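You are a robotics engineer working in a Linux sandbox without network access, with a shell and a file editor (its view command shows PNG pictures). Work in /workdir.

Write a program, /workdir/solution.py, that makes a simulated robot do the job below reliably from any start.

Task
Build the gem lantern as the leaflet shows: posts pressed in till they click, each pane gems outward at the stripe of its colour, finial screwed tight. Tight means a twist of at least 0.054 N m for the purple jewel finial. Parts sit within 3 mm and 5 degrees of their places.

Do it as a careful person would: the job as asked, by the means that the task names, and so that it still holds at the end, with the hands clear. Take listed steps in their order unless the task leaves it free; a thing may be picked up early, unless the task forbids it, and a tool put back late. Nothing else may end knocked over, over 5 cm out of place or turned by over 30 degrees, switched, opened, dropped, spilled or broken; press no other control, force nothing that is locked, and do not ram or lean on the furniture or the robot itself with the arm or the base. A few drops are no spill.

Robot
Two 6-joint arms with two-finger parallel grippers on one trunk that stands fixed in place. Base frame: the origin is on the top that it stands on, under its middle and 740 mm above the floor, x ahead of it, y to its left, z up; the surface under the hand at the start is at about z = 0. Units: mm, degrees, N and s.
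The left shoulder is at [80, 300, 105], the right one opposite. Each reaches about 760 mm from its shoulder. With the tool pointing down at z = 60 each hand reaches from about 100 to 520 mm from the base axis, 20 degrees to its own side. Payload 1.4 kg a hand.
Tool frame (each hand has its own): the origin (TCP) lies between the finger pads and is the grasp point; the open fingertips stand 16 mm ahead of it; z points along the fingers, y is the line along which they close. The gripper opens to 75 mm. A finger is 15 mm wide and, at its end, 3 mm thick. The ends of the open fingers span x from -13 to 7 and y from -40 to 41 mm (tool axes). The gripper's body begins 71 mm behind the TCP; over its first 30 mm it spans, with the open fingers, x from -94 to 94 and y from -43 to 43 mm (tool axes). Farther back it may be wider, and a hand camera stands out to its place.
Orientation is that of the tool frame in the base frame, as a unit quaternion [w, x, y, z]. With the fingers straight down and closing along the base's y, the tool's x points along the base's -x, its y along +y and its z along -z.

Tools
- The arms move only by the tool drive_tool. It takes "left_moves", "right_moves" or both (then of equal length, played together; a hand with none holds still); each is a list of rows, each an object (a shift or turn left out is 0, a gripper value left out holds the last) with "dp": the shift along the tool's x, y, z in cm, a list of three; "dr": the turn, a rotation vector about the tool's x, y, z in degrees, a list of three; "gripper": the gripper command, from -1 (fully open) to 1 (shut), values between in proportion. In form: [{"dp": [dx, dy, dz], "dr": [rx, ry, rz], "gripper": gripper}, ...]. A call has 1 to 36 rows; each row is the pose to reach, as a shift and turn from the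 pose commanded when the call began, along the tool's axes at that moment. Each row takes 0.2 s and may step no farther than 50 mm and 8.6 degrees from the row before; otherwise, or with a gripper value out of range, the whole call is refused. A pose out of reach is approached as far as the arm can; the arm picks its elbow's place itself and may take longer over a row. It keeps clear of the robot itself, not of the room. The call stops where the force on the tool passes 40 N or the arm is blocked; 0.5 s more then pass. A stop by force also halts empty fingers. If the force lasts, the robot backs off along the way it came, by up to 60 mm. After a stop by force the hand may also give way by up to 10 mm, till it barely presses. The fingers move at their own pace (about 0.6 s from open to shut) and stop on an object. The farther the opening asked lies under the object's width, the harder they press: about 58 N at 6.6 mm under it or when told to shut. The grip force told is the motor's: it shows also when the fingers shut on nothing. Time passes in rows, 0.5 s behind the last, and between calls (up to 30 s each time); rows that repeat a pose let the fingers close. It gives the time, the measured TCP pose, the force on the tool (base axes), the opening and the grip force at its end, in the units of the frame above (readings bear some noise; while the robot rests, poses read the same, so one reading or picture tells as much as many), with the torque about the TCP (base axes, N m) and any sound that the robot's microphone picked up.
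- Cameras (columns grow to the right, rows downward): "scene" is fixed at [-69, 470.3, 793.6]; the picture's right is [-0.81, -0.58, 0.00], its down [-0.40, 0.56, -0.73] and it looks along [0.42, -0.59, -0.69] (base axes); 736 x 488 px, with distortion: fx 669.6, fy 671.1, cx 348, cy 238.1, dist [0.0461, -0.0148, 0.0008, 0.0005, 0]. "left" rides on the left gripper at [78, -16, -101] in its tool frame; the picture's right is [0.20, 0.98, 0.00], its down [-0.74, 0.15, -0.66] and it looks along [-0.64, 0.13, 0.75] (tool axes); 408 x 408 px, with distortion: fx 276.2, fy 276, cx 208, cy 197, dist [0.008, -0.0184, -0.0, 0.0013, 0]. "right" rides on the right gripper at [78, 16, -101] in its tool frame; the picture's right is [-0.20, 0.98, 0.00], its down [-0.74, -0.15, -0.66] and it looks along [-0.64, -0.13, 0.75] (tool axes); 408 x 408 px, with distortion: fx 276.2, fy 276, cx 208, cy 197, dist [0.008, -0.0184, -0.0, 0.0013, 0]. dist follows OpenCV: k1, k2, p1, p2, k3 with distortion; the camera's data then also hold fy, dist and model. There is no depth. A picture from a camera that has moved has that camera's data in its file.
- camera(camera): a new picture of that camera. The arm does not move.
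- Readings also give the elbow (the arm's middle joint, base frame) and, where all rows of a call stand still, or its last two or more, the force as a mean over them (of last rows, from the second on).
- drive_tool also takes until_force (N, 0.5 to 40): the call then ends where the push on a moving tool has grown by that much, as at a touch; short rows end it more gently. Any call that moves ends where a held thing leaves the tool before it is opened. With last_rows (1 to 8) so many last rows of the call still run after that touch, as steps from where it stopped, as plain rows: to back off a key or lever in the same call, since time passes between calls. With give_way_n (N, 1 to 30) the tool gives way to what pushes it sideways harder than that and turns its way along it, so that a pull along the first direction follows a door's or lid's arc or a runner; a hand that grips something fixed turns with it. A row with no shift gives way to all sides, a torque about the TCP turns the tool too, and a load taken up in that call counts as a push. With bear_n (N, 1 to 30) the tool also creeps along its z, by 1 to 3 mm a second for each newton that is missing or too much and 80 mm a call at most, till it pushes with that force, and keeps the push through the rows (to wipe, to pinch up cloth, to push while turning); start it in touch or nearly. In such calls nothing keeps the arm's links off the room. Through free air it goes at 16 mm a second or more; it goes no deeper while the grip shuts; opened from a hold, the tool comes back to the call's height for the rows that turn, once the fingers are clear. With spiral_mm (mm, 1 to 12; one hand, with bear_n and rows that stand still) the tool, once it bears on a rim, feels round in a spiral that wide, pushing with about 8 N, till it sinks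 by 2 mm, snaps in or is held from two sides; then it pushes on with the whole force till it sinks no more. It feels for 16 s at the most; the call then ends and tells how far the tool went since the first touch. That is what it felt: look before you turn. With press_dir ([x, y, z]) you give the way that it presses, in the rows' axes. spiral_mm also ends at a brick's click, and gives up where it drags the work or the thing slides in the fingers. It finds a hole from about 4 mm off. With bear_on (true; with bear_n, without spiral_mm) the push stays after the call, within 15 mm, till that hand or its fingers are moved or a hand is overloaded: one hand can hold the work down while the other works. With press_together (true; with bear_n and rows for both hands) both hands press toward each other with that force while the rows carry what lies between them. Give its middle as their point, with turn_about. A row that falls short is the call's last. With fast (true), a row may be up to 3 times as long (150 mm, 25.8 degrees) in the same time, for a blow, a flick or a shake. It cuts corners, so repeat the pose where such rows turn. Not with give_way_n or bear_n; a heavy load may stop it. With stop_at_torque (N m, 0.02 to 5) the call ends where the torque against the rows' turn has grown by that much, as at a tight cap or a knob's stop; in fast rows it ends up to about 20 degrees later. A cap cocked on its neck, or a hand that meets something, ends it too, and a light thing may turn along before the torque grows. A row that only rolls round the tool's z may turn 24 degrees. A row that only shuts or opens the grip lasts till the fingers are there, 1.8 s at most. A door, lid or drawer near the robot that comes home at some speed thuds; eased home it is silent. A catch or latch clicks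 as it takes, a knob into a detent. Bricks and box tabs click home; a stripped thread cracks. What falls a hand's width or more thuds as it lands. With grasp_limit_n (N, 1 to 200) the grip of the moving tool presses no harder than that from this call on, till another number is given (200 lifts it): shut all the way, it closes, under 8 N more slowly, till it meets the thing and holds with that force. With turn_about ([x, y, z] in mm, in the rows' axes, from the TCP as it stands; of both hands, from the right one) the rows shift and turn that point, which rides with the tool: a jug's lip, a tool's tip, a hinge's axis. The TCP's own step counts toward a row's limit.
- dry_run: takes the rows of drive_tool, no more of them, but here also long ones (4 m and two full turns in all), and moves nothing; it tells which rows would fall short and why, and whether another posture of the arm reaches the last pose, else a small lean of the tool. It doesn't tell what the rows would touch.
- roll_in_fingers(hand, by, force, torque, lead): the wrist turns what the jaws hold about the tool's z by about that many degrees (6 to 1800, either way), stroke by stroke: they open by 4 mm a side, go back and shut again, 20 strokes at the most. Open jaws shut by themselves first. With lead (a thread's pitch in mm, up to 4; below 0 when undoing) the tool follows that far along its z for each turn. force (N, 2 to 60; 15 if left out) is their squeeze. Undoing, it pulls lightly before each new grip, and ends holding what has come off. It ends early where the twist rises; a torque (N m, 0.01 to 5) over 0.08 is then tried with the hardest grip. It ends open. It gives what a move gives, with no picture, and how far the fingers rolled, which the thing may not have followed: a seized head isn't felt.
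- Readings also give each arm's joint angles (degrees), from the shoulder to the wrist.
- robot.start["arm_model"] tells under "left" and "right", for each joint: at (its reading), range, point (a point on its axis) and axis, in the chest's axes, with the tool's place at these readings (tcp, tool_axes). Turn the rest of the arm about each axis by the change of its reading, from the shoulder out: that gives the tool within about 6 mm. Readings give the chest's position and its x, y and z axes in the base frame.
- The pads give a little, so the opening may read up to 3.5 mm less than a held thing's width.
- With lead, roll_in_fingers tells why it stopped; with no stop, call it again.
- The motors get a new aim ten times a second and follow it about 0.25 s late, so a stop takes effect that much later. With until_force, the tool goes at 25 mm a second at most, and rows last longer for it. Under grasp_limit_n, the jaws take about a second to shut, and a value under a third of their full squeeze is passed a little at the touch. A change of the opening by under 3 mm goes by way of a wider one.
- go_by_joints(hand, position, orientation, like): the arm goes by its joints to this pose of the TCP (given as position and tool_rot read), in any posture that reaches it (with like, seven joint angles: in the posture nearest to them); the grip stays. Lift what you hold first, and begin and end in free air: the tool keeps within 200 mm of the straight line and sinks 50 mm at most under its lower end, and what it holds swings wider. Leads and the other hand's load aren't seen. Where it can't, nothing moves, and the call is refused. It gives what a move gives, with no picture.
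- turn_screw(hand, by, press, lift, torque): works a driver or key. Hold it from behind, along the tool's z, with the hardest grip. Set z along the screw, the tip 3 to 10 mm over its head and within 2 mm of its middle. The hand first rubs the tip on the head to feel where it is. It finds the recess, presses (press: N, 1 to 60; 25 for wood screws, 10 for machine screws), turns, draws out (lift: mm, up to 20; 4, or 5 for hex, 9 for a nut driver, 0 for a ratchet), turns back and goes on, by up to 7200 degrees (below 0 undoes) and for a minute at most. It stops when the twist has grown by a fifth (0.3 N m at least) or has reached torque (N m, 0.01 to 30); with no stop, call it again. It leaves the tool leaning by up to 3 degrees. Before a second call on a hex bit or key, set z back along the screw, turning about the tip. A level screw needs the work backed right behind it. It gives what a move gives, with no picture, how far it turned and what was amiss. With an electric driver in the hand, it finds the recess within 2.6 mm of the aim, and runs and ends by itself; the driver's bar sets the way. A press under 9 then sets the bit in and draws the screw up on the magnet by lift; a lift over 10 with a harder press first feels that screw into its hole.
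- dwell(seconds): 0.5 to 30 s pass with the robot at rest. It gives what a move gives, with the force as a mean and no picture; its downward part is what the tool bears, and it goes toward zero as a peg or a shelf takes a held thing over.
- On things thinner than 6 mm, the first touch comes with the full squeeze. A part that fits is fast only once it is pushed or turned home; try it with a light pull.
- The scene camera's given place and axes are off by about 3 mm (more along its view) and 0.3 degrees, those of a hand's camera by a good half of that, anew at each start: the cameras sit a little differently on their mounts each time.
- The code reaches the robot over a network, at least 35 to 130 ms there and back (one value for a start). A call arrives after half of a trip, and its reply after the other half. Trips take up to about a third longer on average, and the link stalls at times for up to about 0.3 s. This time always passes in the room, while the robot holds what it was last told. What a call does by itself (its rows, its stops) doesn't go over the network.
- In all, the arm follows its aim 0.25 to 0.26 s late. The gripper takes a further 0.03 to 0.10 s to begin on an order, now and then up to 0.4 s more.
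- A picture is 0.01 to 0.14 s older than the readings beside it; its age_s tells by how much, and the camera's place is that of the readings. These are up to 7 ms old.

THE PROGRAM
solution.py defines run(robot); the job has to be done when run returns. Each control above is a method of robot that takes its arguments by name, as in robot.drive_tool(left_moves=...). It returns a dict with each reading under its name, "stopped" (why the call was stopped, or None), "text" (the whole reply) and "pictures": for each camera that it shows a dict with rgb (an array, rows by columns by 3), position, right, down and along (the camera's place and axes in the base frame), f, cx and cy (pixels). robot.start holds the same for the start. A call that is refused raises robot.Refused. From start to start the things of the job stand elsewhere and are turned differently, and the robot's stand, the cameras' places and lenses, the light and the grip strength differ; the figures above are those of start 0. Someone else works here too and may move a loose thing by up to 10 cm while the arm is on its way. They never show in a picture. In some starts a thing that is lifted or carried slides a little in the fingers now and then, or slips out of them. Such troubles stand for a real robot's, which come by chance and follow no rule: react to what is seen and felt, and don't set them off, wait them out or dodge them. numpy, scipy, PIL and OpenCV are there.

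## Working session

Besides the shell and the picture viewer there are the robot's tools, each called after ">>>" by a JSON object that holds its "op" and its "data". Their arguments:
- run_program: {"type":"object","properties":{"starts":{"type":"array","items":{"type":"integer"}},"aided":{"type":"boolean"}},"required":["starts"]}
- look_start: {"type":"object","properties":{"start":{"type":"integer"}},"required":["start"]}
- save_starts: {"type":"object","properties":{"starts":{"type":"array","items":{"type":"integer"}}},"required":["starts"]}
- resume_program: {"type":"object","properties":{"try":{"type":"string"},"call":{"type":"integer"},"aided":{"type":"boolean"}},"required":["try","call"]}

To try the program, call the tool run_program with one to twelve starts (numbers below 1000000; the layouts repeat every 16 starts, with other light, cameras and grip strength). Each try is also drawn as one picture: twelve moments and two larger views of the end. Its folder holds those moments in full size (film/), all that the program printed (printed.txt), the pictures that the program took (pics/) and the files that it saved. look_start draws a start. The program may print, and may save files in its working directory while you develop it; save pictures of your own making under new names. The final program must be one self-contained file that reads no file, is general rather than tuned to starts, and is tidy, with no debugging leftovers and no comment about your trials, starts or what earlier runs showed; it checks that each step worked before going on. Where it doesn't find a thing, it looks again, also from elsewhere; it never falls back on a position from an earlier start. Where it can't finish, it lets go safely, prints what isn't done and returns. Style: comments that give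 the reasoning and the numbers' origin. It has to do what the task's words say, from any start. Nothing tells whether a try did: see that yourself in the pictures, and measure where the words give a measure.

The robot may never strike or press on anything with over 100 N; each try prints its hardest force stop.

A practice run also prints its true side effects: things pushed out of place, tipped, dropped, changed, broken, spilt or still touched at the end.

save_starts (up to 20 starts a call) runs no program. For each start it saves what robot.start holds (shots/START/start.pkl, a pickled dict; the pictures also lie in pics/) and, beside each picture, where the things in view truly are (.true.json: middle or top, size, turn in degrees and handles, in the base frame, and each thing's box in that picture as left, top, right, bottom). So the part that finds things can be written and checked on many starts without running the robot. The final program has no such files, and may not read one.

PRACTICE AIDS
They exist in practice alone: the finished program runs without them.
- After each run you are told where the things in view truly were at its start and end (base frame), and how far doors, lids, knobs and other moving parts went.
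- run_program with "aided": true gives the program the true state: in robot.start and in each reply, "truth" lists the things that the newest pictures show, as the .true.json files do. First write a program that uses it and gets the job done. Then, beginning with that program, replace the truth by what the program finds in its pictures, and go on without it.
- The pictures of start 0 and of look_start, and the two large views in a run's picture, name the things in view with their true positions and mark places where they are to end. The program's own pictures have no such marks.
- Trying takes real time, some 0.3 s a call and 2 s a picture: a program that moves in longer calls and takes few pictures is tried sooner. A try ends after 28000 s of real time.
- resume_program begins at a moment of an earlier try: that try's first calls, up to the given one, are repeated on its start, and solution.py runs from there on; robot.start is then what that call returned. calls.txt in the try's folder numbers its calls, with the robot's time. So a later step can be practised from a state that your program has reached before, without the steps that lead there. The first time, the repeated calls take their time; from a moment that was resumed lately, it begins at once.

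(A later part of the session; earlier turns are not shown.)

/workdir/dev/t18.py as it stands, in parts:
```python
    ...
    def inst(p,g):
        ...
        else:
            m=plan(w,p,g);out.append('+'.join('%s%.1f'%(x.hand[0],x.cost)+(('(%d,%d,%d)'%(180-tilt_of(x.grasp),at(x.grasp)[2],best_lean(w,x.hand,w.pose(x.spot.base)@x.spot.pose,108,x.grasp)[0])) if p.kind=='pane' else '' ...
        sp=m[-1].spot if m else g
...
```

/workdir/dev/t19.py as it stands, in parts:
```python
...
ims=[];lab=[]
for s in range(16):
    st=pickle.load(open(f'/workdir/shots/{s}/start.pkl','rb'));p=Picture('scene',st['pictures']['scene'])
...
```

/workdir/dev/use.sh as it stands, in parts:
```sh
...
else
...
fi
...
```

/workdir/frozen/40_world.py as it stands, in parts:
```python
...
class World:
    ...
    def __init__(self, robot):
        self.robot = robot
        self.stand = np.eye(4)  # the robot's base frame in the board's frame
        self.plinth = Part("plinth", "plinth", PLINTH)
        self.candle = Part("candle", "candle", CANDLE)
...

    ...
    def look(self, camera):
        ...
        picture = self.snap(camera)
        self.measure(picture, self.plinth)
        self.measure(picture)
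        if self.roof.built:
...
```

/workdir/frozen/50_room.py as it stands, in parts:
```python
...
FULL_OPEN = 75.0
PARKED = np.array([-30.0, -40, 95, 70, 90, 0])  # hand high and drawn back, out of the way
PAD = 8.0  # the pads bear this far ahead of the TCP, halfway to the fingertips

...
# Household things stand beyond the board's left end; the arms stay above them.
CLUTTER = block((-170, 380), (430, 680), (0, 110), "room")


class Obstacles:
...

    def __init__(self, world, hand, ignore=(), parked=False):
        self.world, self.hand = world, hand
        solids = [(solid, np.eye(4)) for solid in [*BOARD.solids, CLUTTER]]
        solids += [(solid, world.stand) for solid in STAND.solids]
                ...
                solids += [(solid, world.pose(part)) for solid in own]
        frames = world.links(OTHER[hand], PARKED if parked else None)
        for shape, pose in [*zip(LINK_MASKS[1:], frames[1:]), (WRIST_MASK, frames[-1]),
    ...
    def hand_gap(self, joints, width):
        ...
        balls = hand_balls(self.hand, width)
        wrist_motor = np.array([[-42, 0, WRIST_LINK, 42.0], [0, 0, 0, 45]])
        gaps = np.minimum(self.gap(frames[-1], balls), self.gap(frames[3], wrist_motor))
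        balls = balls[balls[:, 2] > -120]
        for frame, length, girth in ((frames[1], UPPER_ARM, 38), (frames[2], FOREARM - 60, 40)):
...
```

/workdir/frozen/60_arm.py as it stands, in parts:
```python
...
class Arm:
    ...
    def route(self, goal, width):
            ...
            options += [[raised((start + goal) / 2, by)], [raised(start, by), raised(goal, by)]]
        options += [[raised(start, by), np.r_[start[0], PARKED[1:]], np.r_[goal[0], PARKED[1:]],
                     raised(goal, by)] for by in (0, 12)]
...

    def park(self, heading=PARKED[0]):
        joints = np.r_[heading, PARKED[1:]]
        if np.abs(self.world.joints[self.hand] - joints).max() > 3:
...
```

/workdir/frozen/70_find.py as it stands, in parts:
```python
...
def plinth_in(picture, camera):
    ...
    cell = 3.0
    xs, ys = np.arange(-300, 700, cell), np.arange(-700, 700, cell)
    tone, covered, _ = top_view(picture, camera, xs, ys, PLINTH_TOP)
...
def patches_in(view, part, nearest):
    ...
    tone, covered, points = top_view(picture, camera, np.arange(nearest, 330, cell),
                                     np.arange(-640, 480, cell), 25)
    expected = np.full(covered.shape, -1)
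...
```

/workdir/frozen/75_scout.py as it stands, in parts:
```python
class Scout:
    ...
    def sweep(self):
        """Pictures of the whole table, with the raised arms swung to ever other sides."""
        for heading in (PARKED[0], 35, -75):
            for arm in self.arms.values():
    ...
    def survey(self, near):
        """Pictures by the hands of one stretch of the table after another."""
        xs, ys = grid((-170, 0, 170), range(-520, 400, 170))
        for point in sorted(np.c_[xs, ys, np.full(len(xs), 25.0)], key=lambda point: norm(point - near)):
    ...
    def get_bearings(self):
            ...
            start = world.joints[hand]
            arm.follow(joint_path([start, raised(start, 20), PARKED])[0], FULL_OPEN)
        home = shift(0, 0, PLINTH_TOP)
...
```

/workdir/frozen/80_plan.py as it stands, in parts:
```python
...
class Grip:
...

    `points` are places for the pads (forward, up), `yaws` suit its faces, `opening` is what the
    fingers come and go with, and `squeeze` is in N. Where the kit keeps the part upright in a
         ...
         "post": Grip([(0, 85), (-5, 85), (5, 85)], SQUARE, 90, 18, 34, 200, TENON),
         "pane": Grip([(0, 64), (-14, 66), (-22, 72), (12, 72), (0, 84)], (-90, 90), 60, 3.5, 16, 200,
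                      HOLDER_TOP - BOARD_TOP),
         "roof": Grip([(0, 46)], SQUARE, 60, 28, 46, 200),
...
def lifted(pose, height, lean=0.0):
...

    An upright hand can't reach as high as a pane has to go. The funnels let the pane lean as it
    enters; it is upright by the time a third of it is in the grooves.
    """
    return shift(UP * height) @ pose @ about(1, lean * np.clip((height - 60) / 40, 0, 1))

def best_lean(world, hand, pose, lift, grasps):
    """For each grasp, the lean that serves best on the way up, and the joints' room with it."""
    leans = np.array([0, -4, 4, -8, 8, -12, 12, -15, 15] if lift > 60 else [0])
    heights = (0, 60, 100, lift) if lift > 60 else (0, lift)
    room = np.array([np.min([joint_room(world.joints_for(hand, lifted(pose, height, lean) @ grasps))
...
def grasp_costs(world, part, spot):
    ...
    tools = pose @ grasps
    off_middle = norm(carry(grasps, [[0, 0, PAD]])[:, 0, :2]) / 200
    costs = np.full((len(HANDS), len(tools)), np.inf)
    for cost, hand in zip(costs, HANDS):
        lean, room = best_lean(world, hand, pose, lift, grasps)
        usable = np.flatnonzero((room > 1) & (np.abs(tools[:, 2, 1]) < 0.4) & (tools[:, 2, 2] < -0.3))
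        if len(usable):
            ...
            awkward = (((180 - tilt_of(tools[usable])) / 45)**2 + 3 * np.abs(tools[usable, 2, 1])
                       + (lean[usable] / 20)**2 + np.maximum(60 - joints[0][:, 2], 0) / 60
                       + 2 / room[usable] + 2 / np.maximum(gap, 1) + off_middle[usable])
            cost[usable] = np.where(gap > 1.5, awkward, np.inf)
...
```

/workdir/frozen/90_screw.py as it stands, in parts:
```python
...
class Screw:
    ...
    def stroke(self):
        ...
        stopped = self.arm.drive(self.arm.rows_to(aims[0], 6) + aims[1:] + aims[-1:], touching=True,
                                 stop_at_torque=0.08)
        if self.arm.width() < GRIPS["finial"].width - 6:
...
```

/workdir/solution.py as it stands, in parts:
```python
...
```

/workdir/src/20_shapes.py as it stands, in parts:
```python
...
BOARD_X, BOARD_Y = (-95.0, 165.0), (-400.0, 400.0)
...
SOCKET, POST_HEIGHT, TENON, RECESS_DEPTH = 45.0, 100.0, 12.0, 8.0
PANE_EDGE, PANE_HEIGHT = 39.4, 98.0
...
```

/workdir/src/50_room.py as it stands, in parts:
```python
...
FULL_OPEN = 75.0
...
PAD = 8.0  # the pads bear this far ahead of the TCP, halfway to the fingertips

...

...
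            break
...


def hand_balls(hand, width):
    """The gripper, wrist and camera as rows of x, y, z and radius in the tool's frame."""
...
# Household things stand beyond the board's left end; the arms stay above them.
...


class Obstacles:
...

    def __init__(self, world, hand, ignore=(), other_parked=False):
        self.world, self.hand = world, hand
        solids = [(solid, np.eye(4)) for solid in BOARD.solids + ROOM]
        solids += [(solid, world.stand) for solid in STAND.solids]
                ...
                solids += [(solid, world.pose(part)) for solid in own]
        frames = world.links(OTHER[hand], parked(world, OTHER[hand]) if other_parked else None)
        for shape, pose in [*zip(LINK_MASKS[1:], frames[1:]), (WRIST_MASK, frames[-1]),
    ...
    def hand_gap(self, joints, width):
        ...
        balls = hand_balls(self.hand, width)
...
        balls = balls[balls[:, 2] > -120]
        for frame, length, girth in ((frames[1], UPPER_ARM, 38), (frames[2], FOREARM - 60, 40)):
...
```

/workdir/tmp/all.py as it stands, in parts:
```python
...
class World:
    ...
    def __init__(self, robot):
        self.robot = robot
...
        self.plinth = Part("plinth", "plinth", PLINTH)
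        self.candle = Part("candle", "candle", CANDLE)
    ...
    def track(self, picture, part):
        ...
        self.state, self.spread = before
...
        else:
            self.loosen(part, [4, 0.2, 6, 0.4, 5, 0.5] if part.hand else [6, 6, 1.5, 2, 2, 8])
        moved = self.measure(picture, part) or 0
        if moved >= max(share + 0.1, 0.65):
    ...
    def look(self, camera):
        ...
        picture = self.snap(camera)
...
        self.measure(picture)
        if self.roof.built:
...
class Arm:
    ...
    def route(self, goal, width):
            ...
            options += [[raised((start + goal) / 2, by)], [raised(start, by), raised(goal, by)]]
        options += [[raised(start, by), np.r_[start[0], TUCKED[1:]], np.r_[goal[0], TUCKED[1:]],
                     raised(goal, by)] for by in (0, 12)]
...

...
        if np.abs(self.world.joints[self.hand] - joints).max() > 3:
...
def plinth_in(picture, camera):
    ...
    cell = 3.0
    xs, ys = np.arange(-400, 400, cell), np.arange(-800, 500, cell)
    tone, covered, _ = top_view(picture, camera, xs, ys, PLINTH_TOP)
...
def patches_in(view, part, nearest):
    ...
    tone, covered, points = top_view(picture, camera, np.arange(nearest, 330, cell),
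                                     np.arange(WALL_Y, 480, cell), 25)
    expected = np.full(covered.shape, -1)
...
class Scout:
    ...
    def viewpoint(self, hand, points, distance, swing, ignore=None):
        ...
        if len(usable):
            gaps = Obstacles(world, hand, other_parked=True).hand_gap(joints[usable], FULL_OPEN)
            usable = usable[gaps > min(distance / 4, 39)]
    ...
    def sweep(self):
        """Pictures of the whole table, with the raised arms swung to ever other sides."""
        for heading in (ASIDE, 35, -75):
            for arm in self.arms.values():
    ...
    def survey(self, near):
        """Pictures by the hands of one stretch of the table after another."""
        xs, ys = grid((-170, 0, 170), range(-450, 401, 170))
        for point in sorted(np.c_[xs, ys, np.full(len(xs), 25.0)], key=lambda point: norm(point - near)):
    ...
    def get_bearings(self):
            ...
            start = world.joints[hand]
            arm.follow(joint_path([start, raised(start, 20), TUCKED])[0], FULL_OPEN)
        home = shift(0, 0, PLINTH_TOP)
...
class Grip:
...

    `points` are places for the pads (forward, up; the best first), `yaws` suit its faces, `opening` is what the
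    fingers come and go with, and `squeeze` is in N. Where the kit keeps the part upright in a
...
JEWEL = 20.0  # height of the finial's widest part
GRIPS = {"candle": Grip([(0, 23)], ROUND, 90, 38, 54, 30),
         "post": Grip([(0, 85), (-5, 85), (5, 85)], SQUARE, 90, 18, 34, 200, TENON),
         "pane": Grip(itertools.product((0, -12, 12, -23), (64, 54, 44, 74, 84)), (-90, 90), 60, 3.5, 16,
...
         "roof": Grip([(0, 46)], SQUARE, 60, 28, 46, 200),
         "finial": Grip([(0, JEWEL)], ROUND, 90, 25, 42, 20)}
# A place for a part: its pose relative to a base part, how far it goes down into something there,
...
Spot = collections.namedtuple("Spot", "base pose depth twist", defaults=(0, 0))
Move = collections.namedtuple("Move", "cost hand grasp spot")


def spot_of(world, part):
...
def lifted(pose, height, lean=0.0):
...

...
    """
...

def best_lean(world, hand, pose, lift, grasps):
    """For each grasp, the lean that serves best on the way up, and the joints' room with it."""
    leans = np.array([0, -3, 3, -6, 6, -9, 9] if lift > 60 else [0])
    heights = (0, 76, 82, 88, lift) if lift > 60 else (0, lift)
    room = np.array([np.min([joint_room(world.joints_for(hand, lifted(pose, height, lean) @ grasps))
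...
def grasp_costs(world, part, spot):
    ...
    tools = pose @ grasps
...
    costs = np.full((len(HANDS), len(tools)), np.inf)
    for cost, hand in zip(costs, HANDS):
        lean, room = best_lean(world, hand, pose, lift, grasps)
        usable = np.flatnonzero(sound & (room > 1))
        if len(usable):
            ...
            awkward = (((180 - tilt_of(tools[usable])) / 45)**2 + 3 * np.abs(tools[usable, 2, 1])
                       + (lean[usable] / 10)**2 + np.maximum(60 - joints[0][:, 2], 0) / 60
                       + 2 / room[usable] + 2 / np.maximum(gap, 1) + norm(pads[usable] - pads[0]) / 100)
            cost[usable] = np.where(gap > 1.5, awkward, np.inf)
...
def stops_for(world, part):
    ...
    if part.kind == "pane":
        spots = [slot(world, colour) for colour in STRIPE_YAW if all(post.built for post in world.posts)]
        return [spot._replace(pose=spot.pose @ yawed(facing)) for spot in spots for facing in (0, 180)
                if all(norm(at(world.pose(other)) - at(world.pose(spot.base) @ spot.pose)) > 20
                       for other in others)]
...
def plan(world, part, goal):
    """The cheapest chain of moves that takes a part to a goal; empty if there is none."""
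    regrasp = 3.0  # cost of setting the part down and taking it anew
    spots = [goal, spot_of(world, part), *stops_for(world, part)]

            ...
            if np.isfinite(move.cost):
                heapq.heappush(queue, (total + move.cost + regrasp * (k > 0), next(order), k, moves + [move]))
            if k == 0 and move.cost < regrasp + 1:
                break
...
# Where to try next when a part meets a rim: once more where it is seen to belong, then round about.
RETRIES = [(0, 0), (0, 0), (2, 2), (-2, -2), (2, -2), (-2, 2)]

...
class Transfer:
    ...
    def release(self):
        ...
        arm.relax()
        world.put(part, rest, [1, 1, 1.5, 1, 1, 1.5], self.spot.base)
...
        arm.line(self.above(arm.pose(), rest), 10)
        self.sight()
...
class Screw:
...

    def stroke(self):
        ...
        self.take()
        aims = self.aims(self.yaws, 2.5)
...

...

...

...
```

```bash
cd /workdir; cat > dev/ed.py <<'E'
def sub(f,*pairs):
    import glob
    p=glob.glob('/workdir/src/'+f+'*')[0];s=open(p).read()
    for a,b in zip(pairs[::2],pairs[1::2]):
        assert s.count(a)==1,(f,s.count(a),a[:80])
        s=s.replace(a,b)
    open(p,'w').write(s)
def between(f,a,b,new):
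    import glob
    p=glob.glob('/workdir/src/'+f+'*')[0];s=open(p).read();i=s.index(a);j=s.index(b,i) if b else len(s)
    open(p,'w').write(s[:i]+new+s[j:])
E
cd dev; grep -c WALL_Y ../src/50_room.py; python - <<'E'
from ed import *
sub('50','''PARKED = np.array([-30.0, -40, 95, 70, 90, 0])  # hand high and drawn back, out of the way
''','''TUCKED = np.array([0.0, -40, 95, 70, 90, 0])  # hand high and drawn back
ASIDE = -30.0  # heading of an arm that is out of the way
''',
'''def hand_balls(hand, width):''','''def parked(world, hand, heading=ASIDE):
    """Joint angles of the tucked arm, swung as far toward a heading as the side wall allows."""
    for angle in np.linspace(heading, 0, 7):
        joints = np.r_[angle, TUCKED[1:]]
        if min(at(frame)[1] for frame in world.links(hand, joints)) > WALL_Y + 115:
            break
    return joints


def hand_balls(hand, width):''',
'''CLUTTER = block((-170, 380), (430, 680), (0, 110), "room")
''','''ROOM = [block((-170, 380), (430, 680), (0, 110), "room"),
        block((-900, 900), (WALL_Y - 500, WALL_Y), (0, 1500), "room"),
        block((WALL_X, WALL_X + 500), (-900, 1500), (0, 1500), "room")]
ELBOW_BALLS = np.array([[0, 0, 0, 50.0], [-55, 0, 14, 45]])
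WRIST_BALLS = np.array([[0, 0, 0, 45.0], [-35, 0, WRIST_LINK, 42],
                        *([-72, y, WRIST_LINK + z, 16] for y in (-20, 20) for z in (-20, 20))])
''',
'ignore=(), parked=False):','ignore=(), other_parked=False):',
'[*BOARD.solids, CLUTTER]','BOARD.solids + ROOM',
'PARKED if parked else None','parked(world, OTHER[hand]) if other_parked else None',
'''        wrist_motor = np.array([[-42, 0, WRIST_LINK, 42.0], [0, 0, 0, 45]])
        gaps = np.minimum(self.gap(frames[-1], balls), self.gap(frames[3], wrist_motor))
''','''        gaps = np.min([self.gap(frames[-1], balls), self.gap(frames[3], WRIST_BALLS),
                       self.gap(frames[2], ELBOW_BALLS)], 0)
''')
sub('20','''SOCKET, POST_HEIGHT''','''WALL_X, WALL_Y = 465.0, -570.0  # the table stands in a corner; 5 mm short of its edges there
SOCKET, POST_HEIGHT''')
sub('60','''np.r_[start[0], PARKED[1:]], np.r_[goal[0], PARKED[1:]]''','''np.r_[start[0], TUCKED[1:]], np.r_[goal[0], TUCKED[1:]]''',
'''    def park(self, heading=PARKED[0]):
        joints = np.r_[heading, PARKED[1:]]''','''    def park(self, heading=ASIDE):
        joints = parked(self.world, self.hand, heading)''')
sub('75','parked=True','other_parked=True','(PARKED[0], 35, -75)','(ASIDE, 35, -75)','raised(start, 20), PARKED]','raised(start, 20), TUCKED]','range(-520, 400, 170)','range(-450, 401, 170)')
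sub('70','np.arange(-300, 700, cell), np.arange(-700, 700, cell)','np.arange(-400, 400, cell), np.arange(-800, 500, cell)','np.arange(-640, 480, cell)','np.arange(WALL_Y, 480, cell)')
sub('40','''        self.stand = np.eye(4)  # the robot's base frame in the board's frame
''','''        # The robot's base frame in the board's frame. Until the plinth is seen, the robot is taken
        # to stand as near to the side wall as its foot plates allow.
        self.stand = shift(-300, WALL_Y + 420, 0)
''',
'''        self.loosen(part, [4, 0.2, 6, 0.4, 5, 0.5] if part.hand else [6, 6, 1.5, 2, 2, 8])
''','''        if part is self.plinth:
            self.loosen(part, [10, 10, 0, 0, 0, 5])
        else:
            self.loosen(part, [4, 0.2, 6, 0.4, 5, 0.5] if part.hand else [6, 6, 1.5, 2, 2, 8])
''',
'''        self.measure(picture, self.plinth)
''','''        self.track(picture, self.plinth)
''')
sub('80','parked=True','other_parked=True',
'''    An upright hand can't reach as high as a pane has to go. The funnels let the pane lean as it
    enters; it is upright by the time a third of it is in the grooves.
    """
    return shift(UP * height) @ pose @ about(1, lean * np.clip((height - 60) / 40, 0, 1))''','''    An upright hand can't reach as high as a pane has to go. The 5 mm funnels let the pane lean as
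    it enters; below them it may use only half of the grooves' 1.4 mm of play, or it would jam.
    """
    limit = np.degrees(np.arctan2(0.7, POST_HEIGHT - 5 - height)) * np.clip(height / 60, 0, 1)
    return shift(UP * height) @ pose @ about(1, np.clip(lean, -limit, limit))''',
'''np.array([0, -4, 4, -8, 8, -12, 12, -15, 15] if lift > 60 else [0])''','''np.array([0, -3, 3, -6, 6, -9, 9] if lift > 60 else [0])''',
'(0, 60, 100, lift)','(0, 76, 82, 88, lift)',
'(lean[usable] / 20)**2','(lean[usable] / 10)**2',
'''Grip([(0, 64), (-14, 66), (-22, 72), (12, 72), (0, 84)], (-90, 90), 60, 3.5, 16, 200,
                      HOLDER_TOP - BOARD_TOP),''','''Grip(itertools.product((0, -12, 12, -23), (64, 54, 44, 74, 84)), (-90, 90), 60, 3.5, 16,
                      200, HOLDER_TOP - BOARD_TOP),''',
'''    off_middle = norm(carry(grasps, [[0, 0, PAD]])[:, 0, :2]) / 200
''','''    pads = carry(grasps, [[0, 0, PAD]])[:, 0]
    # The pads close about level, the tool points downward, and the part stays clear of the palm.
    sound = ((np.abs(tools[:, 2, 1]) < 0.4) & (tools[:, 2, 2] < -0.3)
             & (carry(inv(grasps), part.shape.corners)[..., 2].min(1) > -56))
''',
'''np.flatnonzero((room > 1) & (np.abs(tools[:, 2, 1]) < 0.4) & (tools[:, 2, 2] < -0.3))''','np.flatnonzero(sound & (room > 1))',
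'off_middle[usable])','norm(pads[usable] - pads[0]) / 100)',
'are places for the pads (forward, up),','are places for the pads (forward, up; the best first),')
sub('90','parked=True','other_parked=True','stop_at_torque=0.08','stop_at_torque=0.13')
sub('85','''        world.put(part, rest, [1, 1, 1.5, 1, 1, 1.5], self.spot.base)
''','''        world.put(part, rest, [1, 1, 1.5, 1, 1, 1.5], self.spot.base)
        world.loosen(world.plinth, [0.3, 0.3, 0, 0, 0, 0.2])
''')
E
sed -i "s/'%s%.1f'%(x.hand\[0\],x.cost)/'%s%.1f'%(x.hand[0],x.cost)+(('(%d,%d,%d)'%(180-tilt_of(x.grasp),at(x.grasp)[2],best_lean(w,x.hand,w.pose(x.spot.base)@x.spot.pose,108,x.grasp)[0])) if p.kind=='pane' else '')/" t18.py; sed -i 's/for s in range(16)/for s in (1,3,4,5,6,7,10,11,12,13,14)/' t18.py; python t18.py
```

```text
0
1 r0.6 r0.6 r0.6 r0.7 r0.7 B r1.9(30,80,0)+r4.6(10,51,-9) Y r1.4(15,71,-3) R r3.6(0,52,9) G r1.1(20,71,0) r0.7 r1.4 screw right 25 [ 73. -32.] 7s
3 r0.6 r0.7 r0.8 l1.0 l0.6 B l2.3(25,71,-9)+r1.7(25,71,-3) Y r2.4(25,91,-3) R r1.6(15,61,3) G r1.2(20,71,0) r1.0 r4.0 screw right 30 [ 98. -22.] 9s
4 l0.6 l0.7 l0.6 l0.6 l0.5 B l1.5(20,71,-6) Y l1.2(20,71,0) G l2.8(25,91,-3) R r1.5(25,71,3) l1.0 l2.0 screw left 30 [ 21. -99.] 5s
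5 r0.7 l0.9 l0.6 l0.6 l0.5 B l1.6(25,71,-3) Y l1.4(20,71,0) G r3.0(10,61,9) R r1.4(25,71,0) r1.1 r1.8 screw left 25 [  7. -98.] 5s
6 r1.0 l0.6 l0.6 l0.6 l0.5 B l1.5(20,71,-6) Y l1.2(20,71,0) R r1.7(30,70,0) G l1.6(20,81,-3) l0.8 l1.8 screw left 25 [ 15. -90.] 5s
7 r0.6 r0.6 r0.6 r0.7 r0.7 B r1.9(30,80,0)+r4.6(10,51,-9) Y r1.4(15,71,-3) R r3.6(0,52,9) G r1.1(20,71,0) r0.7 r1.4 screw right 25 [ 73. -32.] 7s
10 r0.6 r0.6 r0.6 r0.7 r0.7 B r1.9(30,80,0)+r4.6(10,51,-9) Y r1.4(15,71,-3) R r3.6(0,52,9) G r1.1(20,71,0) r0.7 NONE screw right 25 [ 73. -32.] 8s
11 r2.9 r0.6 r0.6 r0.7 r0.7 B r1.9(30,80,0)+r4.6(10,51,-9) Y r1.4(15,71,-3) R r3.6(0,52,9) G r1.1(20,71,0) r0.8 r1.4 screw right 25 [ 73. -32.] 7s
12 l0.6 l0.9 l0.6 l0.6 l0.5 B l1.6(25,71,-3) Y l1.4(20,71,0) G r3.0(10,61,9) R r1.4(25,71,0) l1.0 r1.9 screw left 25 [  7. -98.] 5s
13 r0.6 r0.8 l0.8 l0.9 l0.6 Y l3.9(10,51,9) B l2.2(25,61,-6) R r1.3(20,71,0) G r1.3(20,71,0) r1.0 ? screw right 25 [97. -8.] 4s
14 r0.6 r0.7 r0.8 l1.0 l0.6 B l2.3(25,71,-9)+r1.7(25,71,-3) Y r2.4(25,91,-3) R r1.6(15,61,3) G r1.2(20,71,0) r0.9 r1.4 screw right 30 [ 98. -22.] 9s
```

```bash
cd /workdir/dev; python - <<'E'
from lib import *
for r in ('018_start0','018_start3','018_start5','018_start11'):
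    R=load_run(r);w,p=world_at(R,60)
    for h in HANDS: print(r,h,w.state[w.slot[h,'offset']],w.state[w.slot[h,'sag']])
E
grep -E "put_back" -A1 ../runs/018_start0/out.txt | grep -E "strain|TRUE" | cut -c1-80 | head -30; grep -E "PIC.*put_back" ../runs/018_start0/out.txt | head -4; python show.py 018_start11 $(grep -E "PIC right pick" ../runs/018_start11/out.txt | cut -d' ' -f1 | sed -n '15p;17p;19p;20p') raw s=1.3 c=4
```

```text
018_start0 right [-0.06  0.38 -0.17  1.45  0.51 -0.83] [ 0.    0.4  -0.15  0.01 -0.57  0.  ]
018_start0 left [ 0.32 -0.34  0.03  0.12  0.44  3.99] [ 0.    0.25  0.13  0.27 -0.16  0.  ]
018_start3 right [-0.02  0.27  0.73 -1.49  0.26 -1.31] [ 0.    0.66  0.16  0.76 -0.42  0.  ]
018_start3 left [ 0.32 -0.23  0.46 -2.02  0.71 -2.76] [0.   0.41 0.1  0.22 0.08 0.  ]
018_start5 right [-0.1  -0.22  0.18  2.74 -0.42 -2.01] [ 0.    0.3   0.27  0.81 -0.46  0.  ]
018_start5 left [ 0.43 -0.2  -1.1   2.23  1.57  4.32] [ 0.    0.22 -0.07  0.17 -0.25  0.  ]
018_start11 right [-0.    0.49  0.4   1.24 -1.64 -0.74] [ 0.    0.34  0.09  0.26 -0.01  0.  ]
018_start11 left [-0.26 -0.15  1.11  1.72 -1.5   1.13] [ 0.    0.28  0.21  0.1  -0.13  0.  ]
   TRUE green gem pane [  91. -193.   95.] -89.0 2
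   TRUE green gem pane [  93. -192.   87.] -90.0 2
   TRUE green gem pane [  93. -191.   81.] -90.0 2
   TRUE green gem pane [  93. -191.   83.] -90.0 2
   TRUE green gem pane [  93. -192.   76.] -90.0 2
   TRUE green gem pane [  93. -191.   73.] -90.0 2
   TRUE green gem pane [  93. -191.   59.] -90.0 2
     strain at 0.0: 1.7 slack 0.0 [-0.8  0.3  1.5]
     strain at -2.0: 5.7 slack 0.0 [-0.8  0.   0.9]
   TRUE green gem pane [  91. -194.   94.] -90.0 2
   TRUE green gem pane [  92. -193.   85.] -90.0 2
   TRUE green gem pane [  92. -192.   82.] -90.0 2
   TRUE green gem pane [  92. -192.   75.] -90.0 2
   TRUE green gem pane [  92. -192.   71.] -90.0 3
   TRUE green gem pane [  93. -192.   60.] -90.0 2
     strain at 0.0: 3.9 slack 0.2 [-0.9 -0.7  2.2]
   TRUE green gem pane [  91. -195.   91.] -90.0 2
   TRUE green gem pane [  93. -194.   82.] -90.0 2
   TRUE green gem pane [  92. -193.   80.] -90.0 2
   TRUE green gem pane [  92. -193.   83.] -90.0 2
   TRUE green gem pane [  91. -193.   80.] -90.0 2
   TRUE green gem pane [  92. -194.   86.] -90.0 2
   TRUE green gem pane [  91. -193.   82.] -90.0 2
   TRUE green gem pane [  91. -193.   80.] -90.0 2
   TRUE green gem pane [  94. -194.   86.] -90.0 2
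   TRUE green gem pane [  94. -191.   83.] -90.0 2
     strain at 18.5: 7.0 slack 0.0 [-2.5 -1.7 22.8]
   TRUE green gem pane [  90. -194.   86.] -90.0 2
   TRUE green gem pane [  90. -195.   83.] -90.0 2
   TRUE green gem pane [  90. -195.   80.] -90.0 2
333 PIC right put_back>hover>watch>look
334 PIC scene put_back>hover>look
336 PIC right put_back>enter>approach>watch>look
346 PIC right put_back>release>sight>look
```

View /workdir/tmp/a.png

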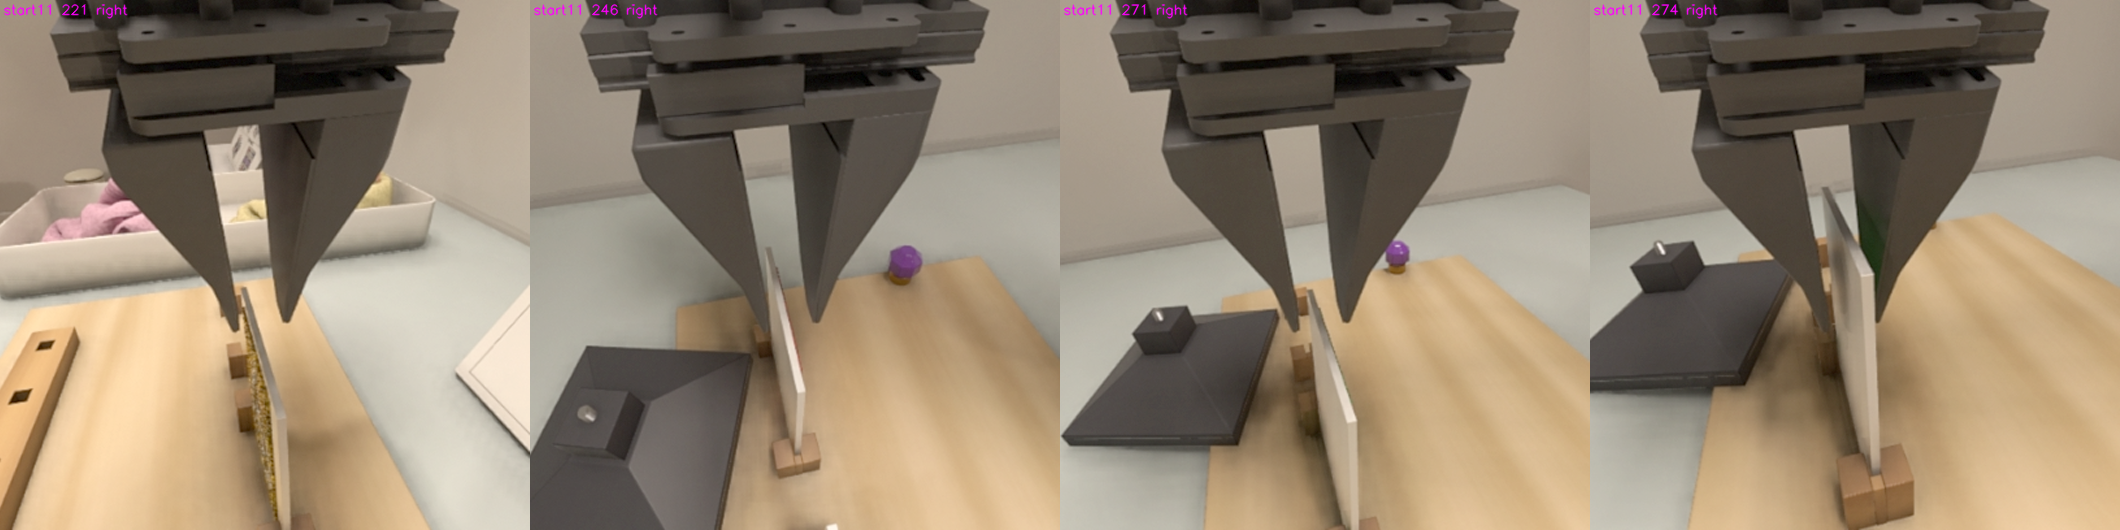

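```bash
cd /workdir/dev; cat > t22.py <<'E'
from lib import *
rng=np.random.default_rng(1)
for s in map(int,sys.argv[1:]):
    w=ideal_world(s);out=[]
    for h in HANDS:
        w.state[w.slot[h,'offset']]=rng.choice([-1,1],6)*rng.uniform(.5,1,6)*[.4,.5,1.2,3.2,1.8,4.5];w.state[w.slot[h,'sag']]=[0,.35,.15,.4,-.3,0]
    def put(p,sp): w.put(p,w.pose(sp.base)@sp.pose,[.1]*6,sp.base);p.built=True
    put(w.candle, Spot(w.plinth, shift(0, 0, -RECESS_DEPTH), RECESS_DEPTH))
    for post, quarter in zip(w.posts, (3, 2, 0, 1)): put(post, Spot(w.plinth, QUARTERS[quarter] @ shift(SOCKET, SOCKET, 0), TENON))
    def awk(c):
        m=plan(w,w.panes[c],slot(w,c));return len(m),sum(x.cost for x in m)
    for step in (("yellow", "blue"), ("red", "green")):
        for c in sorted(step,key=awk,reverse=True):
            m=plan(w,w.panes[c],slot(w,c));put(w.panes[c],slot(w,c))
            out.append(c[0].upper()+' '+('+'.join('%s%.1f%s(%d,%d)'%(x.hand[0],x.cost,'' if x.spot.base else 'H',180-tilt_of(x.grasp),best_lean(w,x.hand,w.pose(x.spot.base)@x.spot.pose,lift_from(x.spot),x.grasp)[0]) for x in m) or 'NONE'))
    print(s,' '.join(out))
E
python t22.py 1 1 1 1 1 1 1 1 3 3 3 > ../tmp/o1 & python t22.py 4 4 4 5 5 5 5 6 6 13 13 13 13 > ../tmp/o2; wait; cat ../tmp/o1 ../tmp/o2
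```

```text
1 B r1.9(30,0)+r3.2(10,-9) Y r1.3(15,0) R r2.7(5,9) G r1.0(20,0)
1 B r2.0(30,0)+l5.5(54,-3) Y r1.6(20,-3) G r1.2(20,0) R NONE
1 B r1.9(30,0)+r3.4(10,-9) Y r1.3(15,0) R r2.8(5,9) G r1.0(20,0)
1 B r2.0(30,0)+l4.9(54,-3) Y r1.6(20,0) G r1.1(20,0) R NONE
1 B r2.0(30,0)+l5.0(54,-3) Y r1.6(20,-3) G r1.2(20,0) R NONE
1 B r2.0(30,0)+l4.9(54,-3) Y r1.6(20,0) R r5.6(0,9) G r1.1(20,0)
1 B r2.0(30,0)+l4.9(54,-3) Y r1.6(20,-3) G r1.2(20,0) R NONE
1 B r2.0(30,0)+l4.9(54,-3) Y r1.6(20,-3) G r1.2(20,0) R NONE
3 B l2.6(25,-9)+r1.5(20,-3) Y r2.3(25,0) R r1.3(20,0) G r1.1(20,0)
3 B l1.9(25,-6)+r1.6(25,-3) Y r2.4(25,0) R r1.7(15,3) G r1.1(20,0)
3 B l4.2(30,-9) Y r2.8(25,-6) R r2.0(15,6) G r1.3(20,0)
4 B l1.3(20,-3) Y l1.1(20,0) G l2.6(25,0) R r1.4(25,0)
4 B l1.8(25,-6) Y l1.4(20,0) G l3.8(25,-6) R r1.8(25,6)
4 B l1.3(20,-3) Y l1.1(20,0) G l2.6(25,0) R r1.4(25,0)
5 B l1.3(20,-3) Y l1.2(20,0) G r2.7(15,9) R r1.4(25,0)
5 B l1.5(20,-6) Y l1.2(20,0) G r2.9(15,9) R r1.5(25,0)
5 B l1.5(20,-6) Y l1.2(20,0) G r1.4(25,0)+l1.6(25,0) R r1.4(25,0)
5 B l1.5(20,-6) Y l1.2(20,0) G r1.4(25,0)+l1.6(25,0) R r1.5(25,0)
6 B l1.2(20,-3) Y l1.1(20,0) R r1.8(30,0) G l1.4(15,-3)
6 B l1.7(20,-6) Y l1.4(20,3) G l1.9(20,-6) R r1.7(30,0)
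13 Y l1.3(20,3)+r1.6(20,-3) B l1.9(25,-6) R r1.2(20,0) G r1.2(20,0)
13 Y l2.2(15,6) B l1.9(25,-6) R r1.6(20,3) G r1.6(20,3)
13 Y l1.3(20,3)+r1.8(25,-3) B l1.9(25,-6) R r1.6(20,3) G r1.5(20,3)
13 Y l1.5(25,0)+r1.7(25,-3) B l2.3(25,-6) G r1.5(20,0) R r1.5(20,3)
```

```bash
cd /workdir/dev; python - <<'E'
from ed import *
sub('80','''if all(post.built for post in world.posts)]
''','''if all(post.built for post in world.posts)]
        spots += [Spot(None, shift(at(holder)), GRIPS["pane"].sunk) for holder in HOLDERS]
''')
E
python t22.py 1 1 1 1 1 1 > ../tmp/o1 & python t22.py 3 3 4 5 5 13 13 > ../tmp/o2; wait; cat ../tmp/o1 ../tmp/o2
```

```text
1 B l0.7H(0,0)+r2.6(30,-6) Y r1.3(15,0) R r2.7(5,9) G r1.0(20,0)
1 B l1.0H(0,0)+r3.3(30,-9) Y r1.6(20,-3) R r1.9H(30,0)+l1.0H(5,0)+r2.9(30,6) G r1.2(20,0)
1 B l0.7H(0,0)+r2.6(30,-6) Y r1.3(15,0) R r2.8(5,9) G r1.0(20,0)
1 B l1.3H(5,0)+r3.2(30,-9) Y r1.6(20,0) R r3.8H(5,0)+r2.2(20,9) G r1.1(20,0)
1 B l1.3H(5,0)+r3.3(30,-9) Y r1.6(20,-3) R r1.9H(30,0)+l1.4H(0,0)+r2.9(30,6) G r1.2(20,0)
1 B l1.2H(5,0)+r3.2(30,-9) Y r1.6(20,0) R r5.6(0,9) G r1.1(20,0)
3 B l4.2(30,-9) Y r2.3(25,0) R r1.3(20,0) G r1.1(20,0)
3 B l0.7H(0,0)+l3.1(35,-6) Y r2.8(25,-6) R r2.1(15,6) G r1.3(20,0)
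4 B l1.3(20,-3) Y l1.1(20,0) G l2.6(25,0) R r1.4(25,0)
5 B l1.3(20,-3) Y l1.2(20,0) G r2.7(15,9) R r1.4(25,0)
5 B l1.5(20,-6) Y l1.2(20,0) G r2.9(15,9) R r1.5(25,0)
13 Y l0.8H(0,0)+l1.4(25,3) B l1.9(25,-6) R r1.5(20,0) G r1.5(20,0)
13 Y l0.8H(0,0)+l1.4(25,3) B l1.9(25,-6) R r1.6(20,3) G r1.5(20,3)
```

```bash
cd /workdir/dev; python - <<'E'
from ed import *
sub('80','''    regrasp = 3.0  # cost of setting the part down and taking it anew
''','','regrasp * (k > 0)','REGRASP * (k > 0)','regrasp + 1','REGRASP + 1',
'''"cost hand grasp spot")
''','''"cost hand grasp spot")
REGRASP = 3.0  # the cost of setting a part down and taking it anew
''')
between('95','        # Within a step','        self.install(world.roof','''        # Within a step the order is free; it decides which slots and holders a pane can rest in.
        for step in (("yellow", "blue"), ("red", "green")):
            for colour in min(itertools.permutations(step), key=self.effort):
                self.install(world.panes[colour], slot(world, colour))
''')
between('95','    def awkwardness','    def install','''    def effort(self, colours):
        """The cost of putting two panes in, one after the other."""
        world = self.world
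        first, second = (world.panes[colour] for colour in colours)
        goal, kept = slot(world, colours[0]), (first.base, first.anchor)
        plans = [plan(world, first, goal)]
        first.base, first.anchor = goal.base, goal.pose
        plans.append(plan(world, second, slot(world, colours[1])))
        first.base, first.anchor = kept
        return sum(sum(move.cost + REGRASP for move in moves) or 99 for moves in plans)

''')
sub('85','[(0, 0), (0, 0), (2, 2), (-2, -2), (2, -2), (-2, 2)]','[(0, 0), (0, 0), (1, 2), (-1, -2), (2, -1), (-2, 1), (0, 0), (-2, -3), (2, 3)]')
between('90','    def stroke(self)','    def twists','''    def stroke(self):
        """One stroke; tells whether it met resistance. A light push keeps the roof from lifting."""
        self.take()
        aims = self.aims(self.yaws, 2.5)
        stopped = self.arm.drive(self.arm.rows_to(aims[0], 6) + aims[1:] + aims[-1:], touching=True,
                                 stop_at_torque=0.13)
        resisted = bool(stopped) or self.twist() > 0.15
        if self.arm.width() < GRIPS["finial"].width - 6:
            raise Lost(self.finial)
        self.go_back()
        return resisted

    def twist(self):
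        return self.world.reply[self.arm.hand + "_ft_torque"][2]

''')
sub('90','readings.append(self.world.reply[self.arm.hand + "_ft_torque"][2])','readings.append(self.twist())')
E
python - <<'E'
s=open('/workdir/dev/t22.py').read()
s=s.replace("sorted(step,key=awk,reverse=True)","min(itertools.permutations(step),key=B.effort)").replace("    def awk(c):","    B=Builder.__new__(Builder);B.world=w\n    def awk(c):")
open('/workdir/dev/t22.py','w').write(s)
E
time python t22.py 1 1 1 1 > ../tmp/o1 & cat > t23.py <<'E'
from lib import *
exec(open('t18.py').read().split('for s in (')[0])
for s in (3,10):
  for tilt in (90.,72.):
   for flip in (0,180):
    w=ideal_world(s);place(w,s)
    def put(p,sp): w.put(p,w.pose(sp.base)@sp.pose,[.1]*6,sp.base);p.built=True
    put(w.candle, Spot(w.plinth, shift(0, 0, -RECESS_DEPTH), RECESS_DEPTH))
    for post, quarter in zip(w.posts, (3, 2, 0, 1)): put(post, Spot(w.plinth, QUARTERS[quarter] @ shift(SOCKET, SOCKET, 0), TENON))
    for c in w.panes: put(w.panes[c],slot(w,c))
    put(w.roof, Spot(w.plinth, shift(0, 0, POST_HEIGHT - TRAY_DEPTH), TRAY_DEPTH))
    c=carry(w.pose(w.finial),FINIAL.bulk);w.put(w.finial,resting(FINIAL,shift(c)@yawed(90+flip)@about(1,tilt)@shift(-FINIAL.bulk)),[.1]*6)
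    m=plan(w,w.finial, Spot(w.roof, shift(0, 0, KNOB_TOP), STUD, 60))
    print(s,c,tilt,flip,[(x.hand,round(x.cost,1),round(180-tilt_of(x.grasp)),round(tilt_of(x.spot.pose)),at(x.spot.pose)) for x in m])
E
python t23.py; wait; cat ../tmp/o1
```

```text
3 [ -46.5  -476.84   12.  ] 90.0 0 [('right', np.float64(2.0), 75, 90, array([ -20. , -139.5,   21. ])), ('right', np.float64(3.8), 60, 0, array([ 0.,  0., 54.]))]
3 [ -46.5  -476.84   12.  ] 90.0 180 []
3 [ -46.5  -476.84   12.  ] 72.0 0 [('right', np.float64(1.3), 55, 72, array([ -20.  , -140.5 ,   17.08])), ('right', np.float64(2.2), 40, 0, array([ 0.,  0., 54.]))]
3 [ -46.5  -476.84   12.  ] 72.0 180 [('right', np.float64(1.3), 90, 72, array([-176.88,  150.25,    8.08])), ('left', np.float64(2.2), 40, 0, array([ 0.,  0., 54.]))]
10 [ -13.53 -478.55   12.  ] 90.0 0 [('right', np.float64(2.0), 75, 90, array([-177.75,  270.25,   12.  ])), ('right', np.float64(3.8), 60, 0, array([ 0.,  0., 54.]))]
10 [ -13.53 -478.55   12.  ] 90.0 180 []
10 [ -13.53 -478.55   12.  ] 72.0 0 [('right', np.float64(1.3), 55, 72, array([-176.88,  269.75,    8.08])), ('right', np.float64(2.2), 40, 0, array([ 0.,  0., 54.]))]
10 [ -13.53 -478.55   12.  ] 72.0 180 [('right', np.float64(1.5), 90, 72, array([-176.88,  269.75,    8.08])), ('right', np.float64(2.2), 40, 0, array([ 0.,  0., 54.]))]
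1 Y r1.3(15,0) B l0.7H(0,0)+r2.3(30,-6) R r2.7(5,9) G r1.0(20,0)
1 Y r1.6(20,-3) B l1.0H(0,0)+r2.9(30,-6) G r1.2(20,0) R r0.8H(5,0)+r2.3(20,9)
1 Y r1.3(15,0) B l0.7H(0,0)+r2.3(30,-6) R r2.8(5,9) G r1.0(20,0)
1 Y r1.6(20,0) B l1.2H(5,0)+r2.8(30,-6) G r1.1(20,0) R r0.8H(5,0)+r2.2(20,9)
real	0m38.725s
user	0m38.201s
sys	0m0.426s
```

```bash
cd /workdir/dev; python - <<'E'
from ed import *
sub('80','ROUND, 90, 38','ROUND, 120, 38','SQUARE, 90, 18','SQUARE, 120, 18','ROUND, 90, 25','ROUND, 120, 25')
E
python t23.py | cut -c1-60; ./use.sh
```

```text
3 [ -46.5  -476.84   12.  ] 90.0 0 [('right', np.float64(2.0
3 [ -46.5  -476.84   12.  ] 90.0 180 [('right', np.float64(2
3 [ -46.5  -476.84   12.  ] 72.0 0 [('right', np.float64(1.3
3 [ -46.5  -476.84   12.  ] 72.0 180 [('right', np.float64(1
10 [ -13.53 -478.55   12.  ] 90.0 0 [('right', np.float64(2.
10 [ -13.53 -478.55   12.  ] 90.0 180 [('right', np.float64(
10 [ -13.53 -478.55   12.  ] 72.0 0 [('right', np.float64(1.
10 [ -13.53 -478.55   12.  ] 72.0 180 [('right', np.float64(
```

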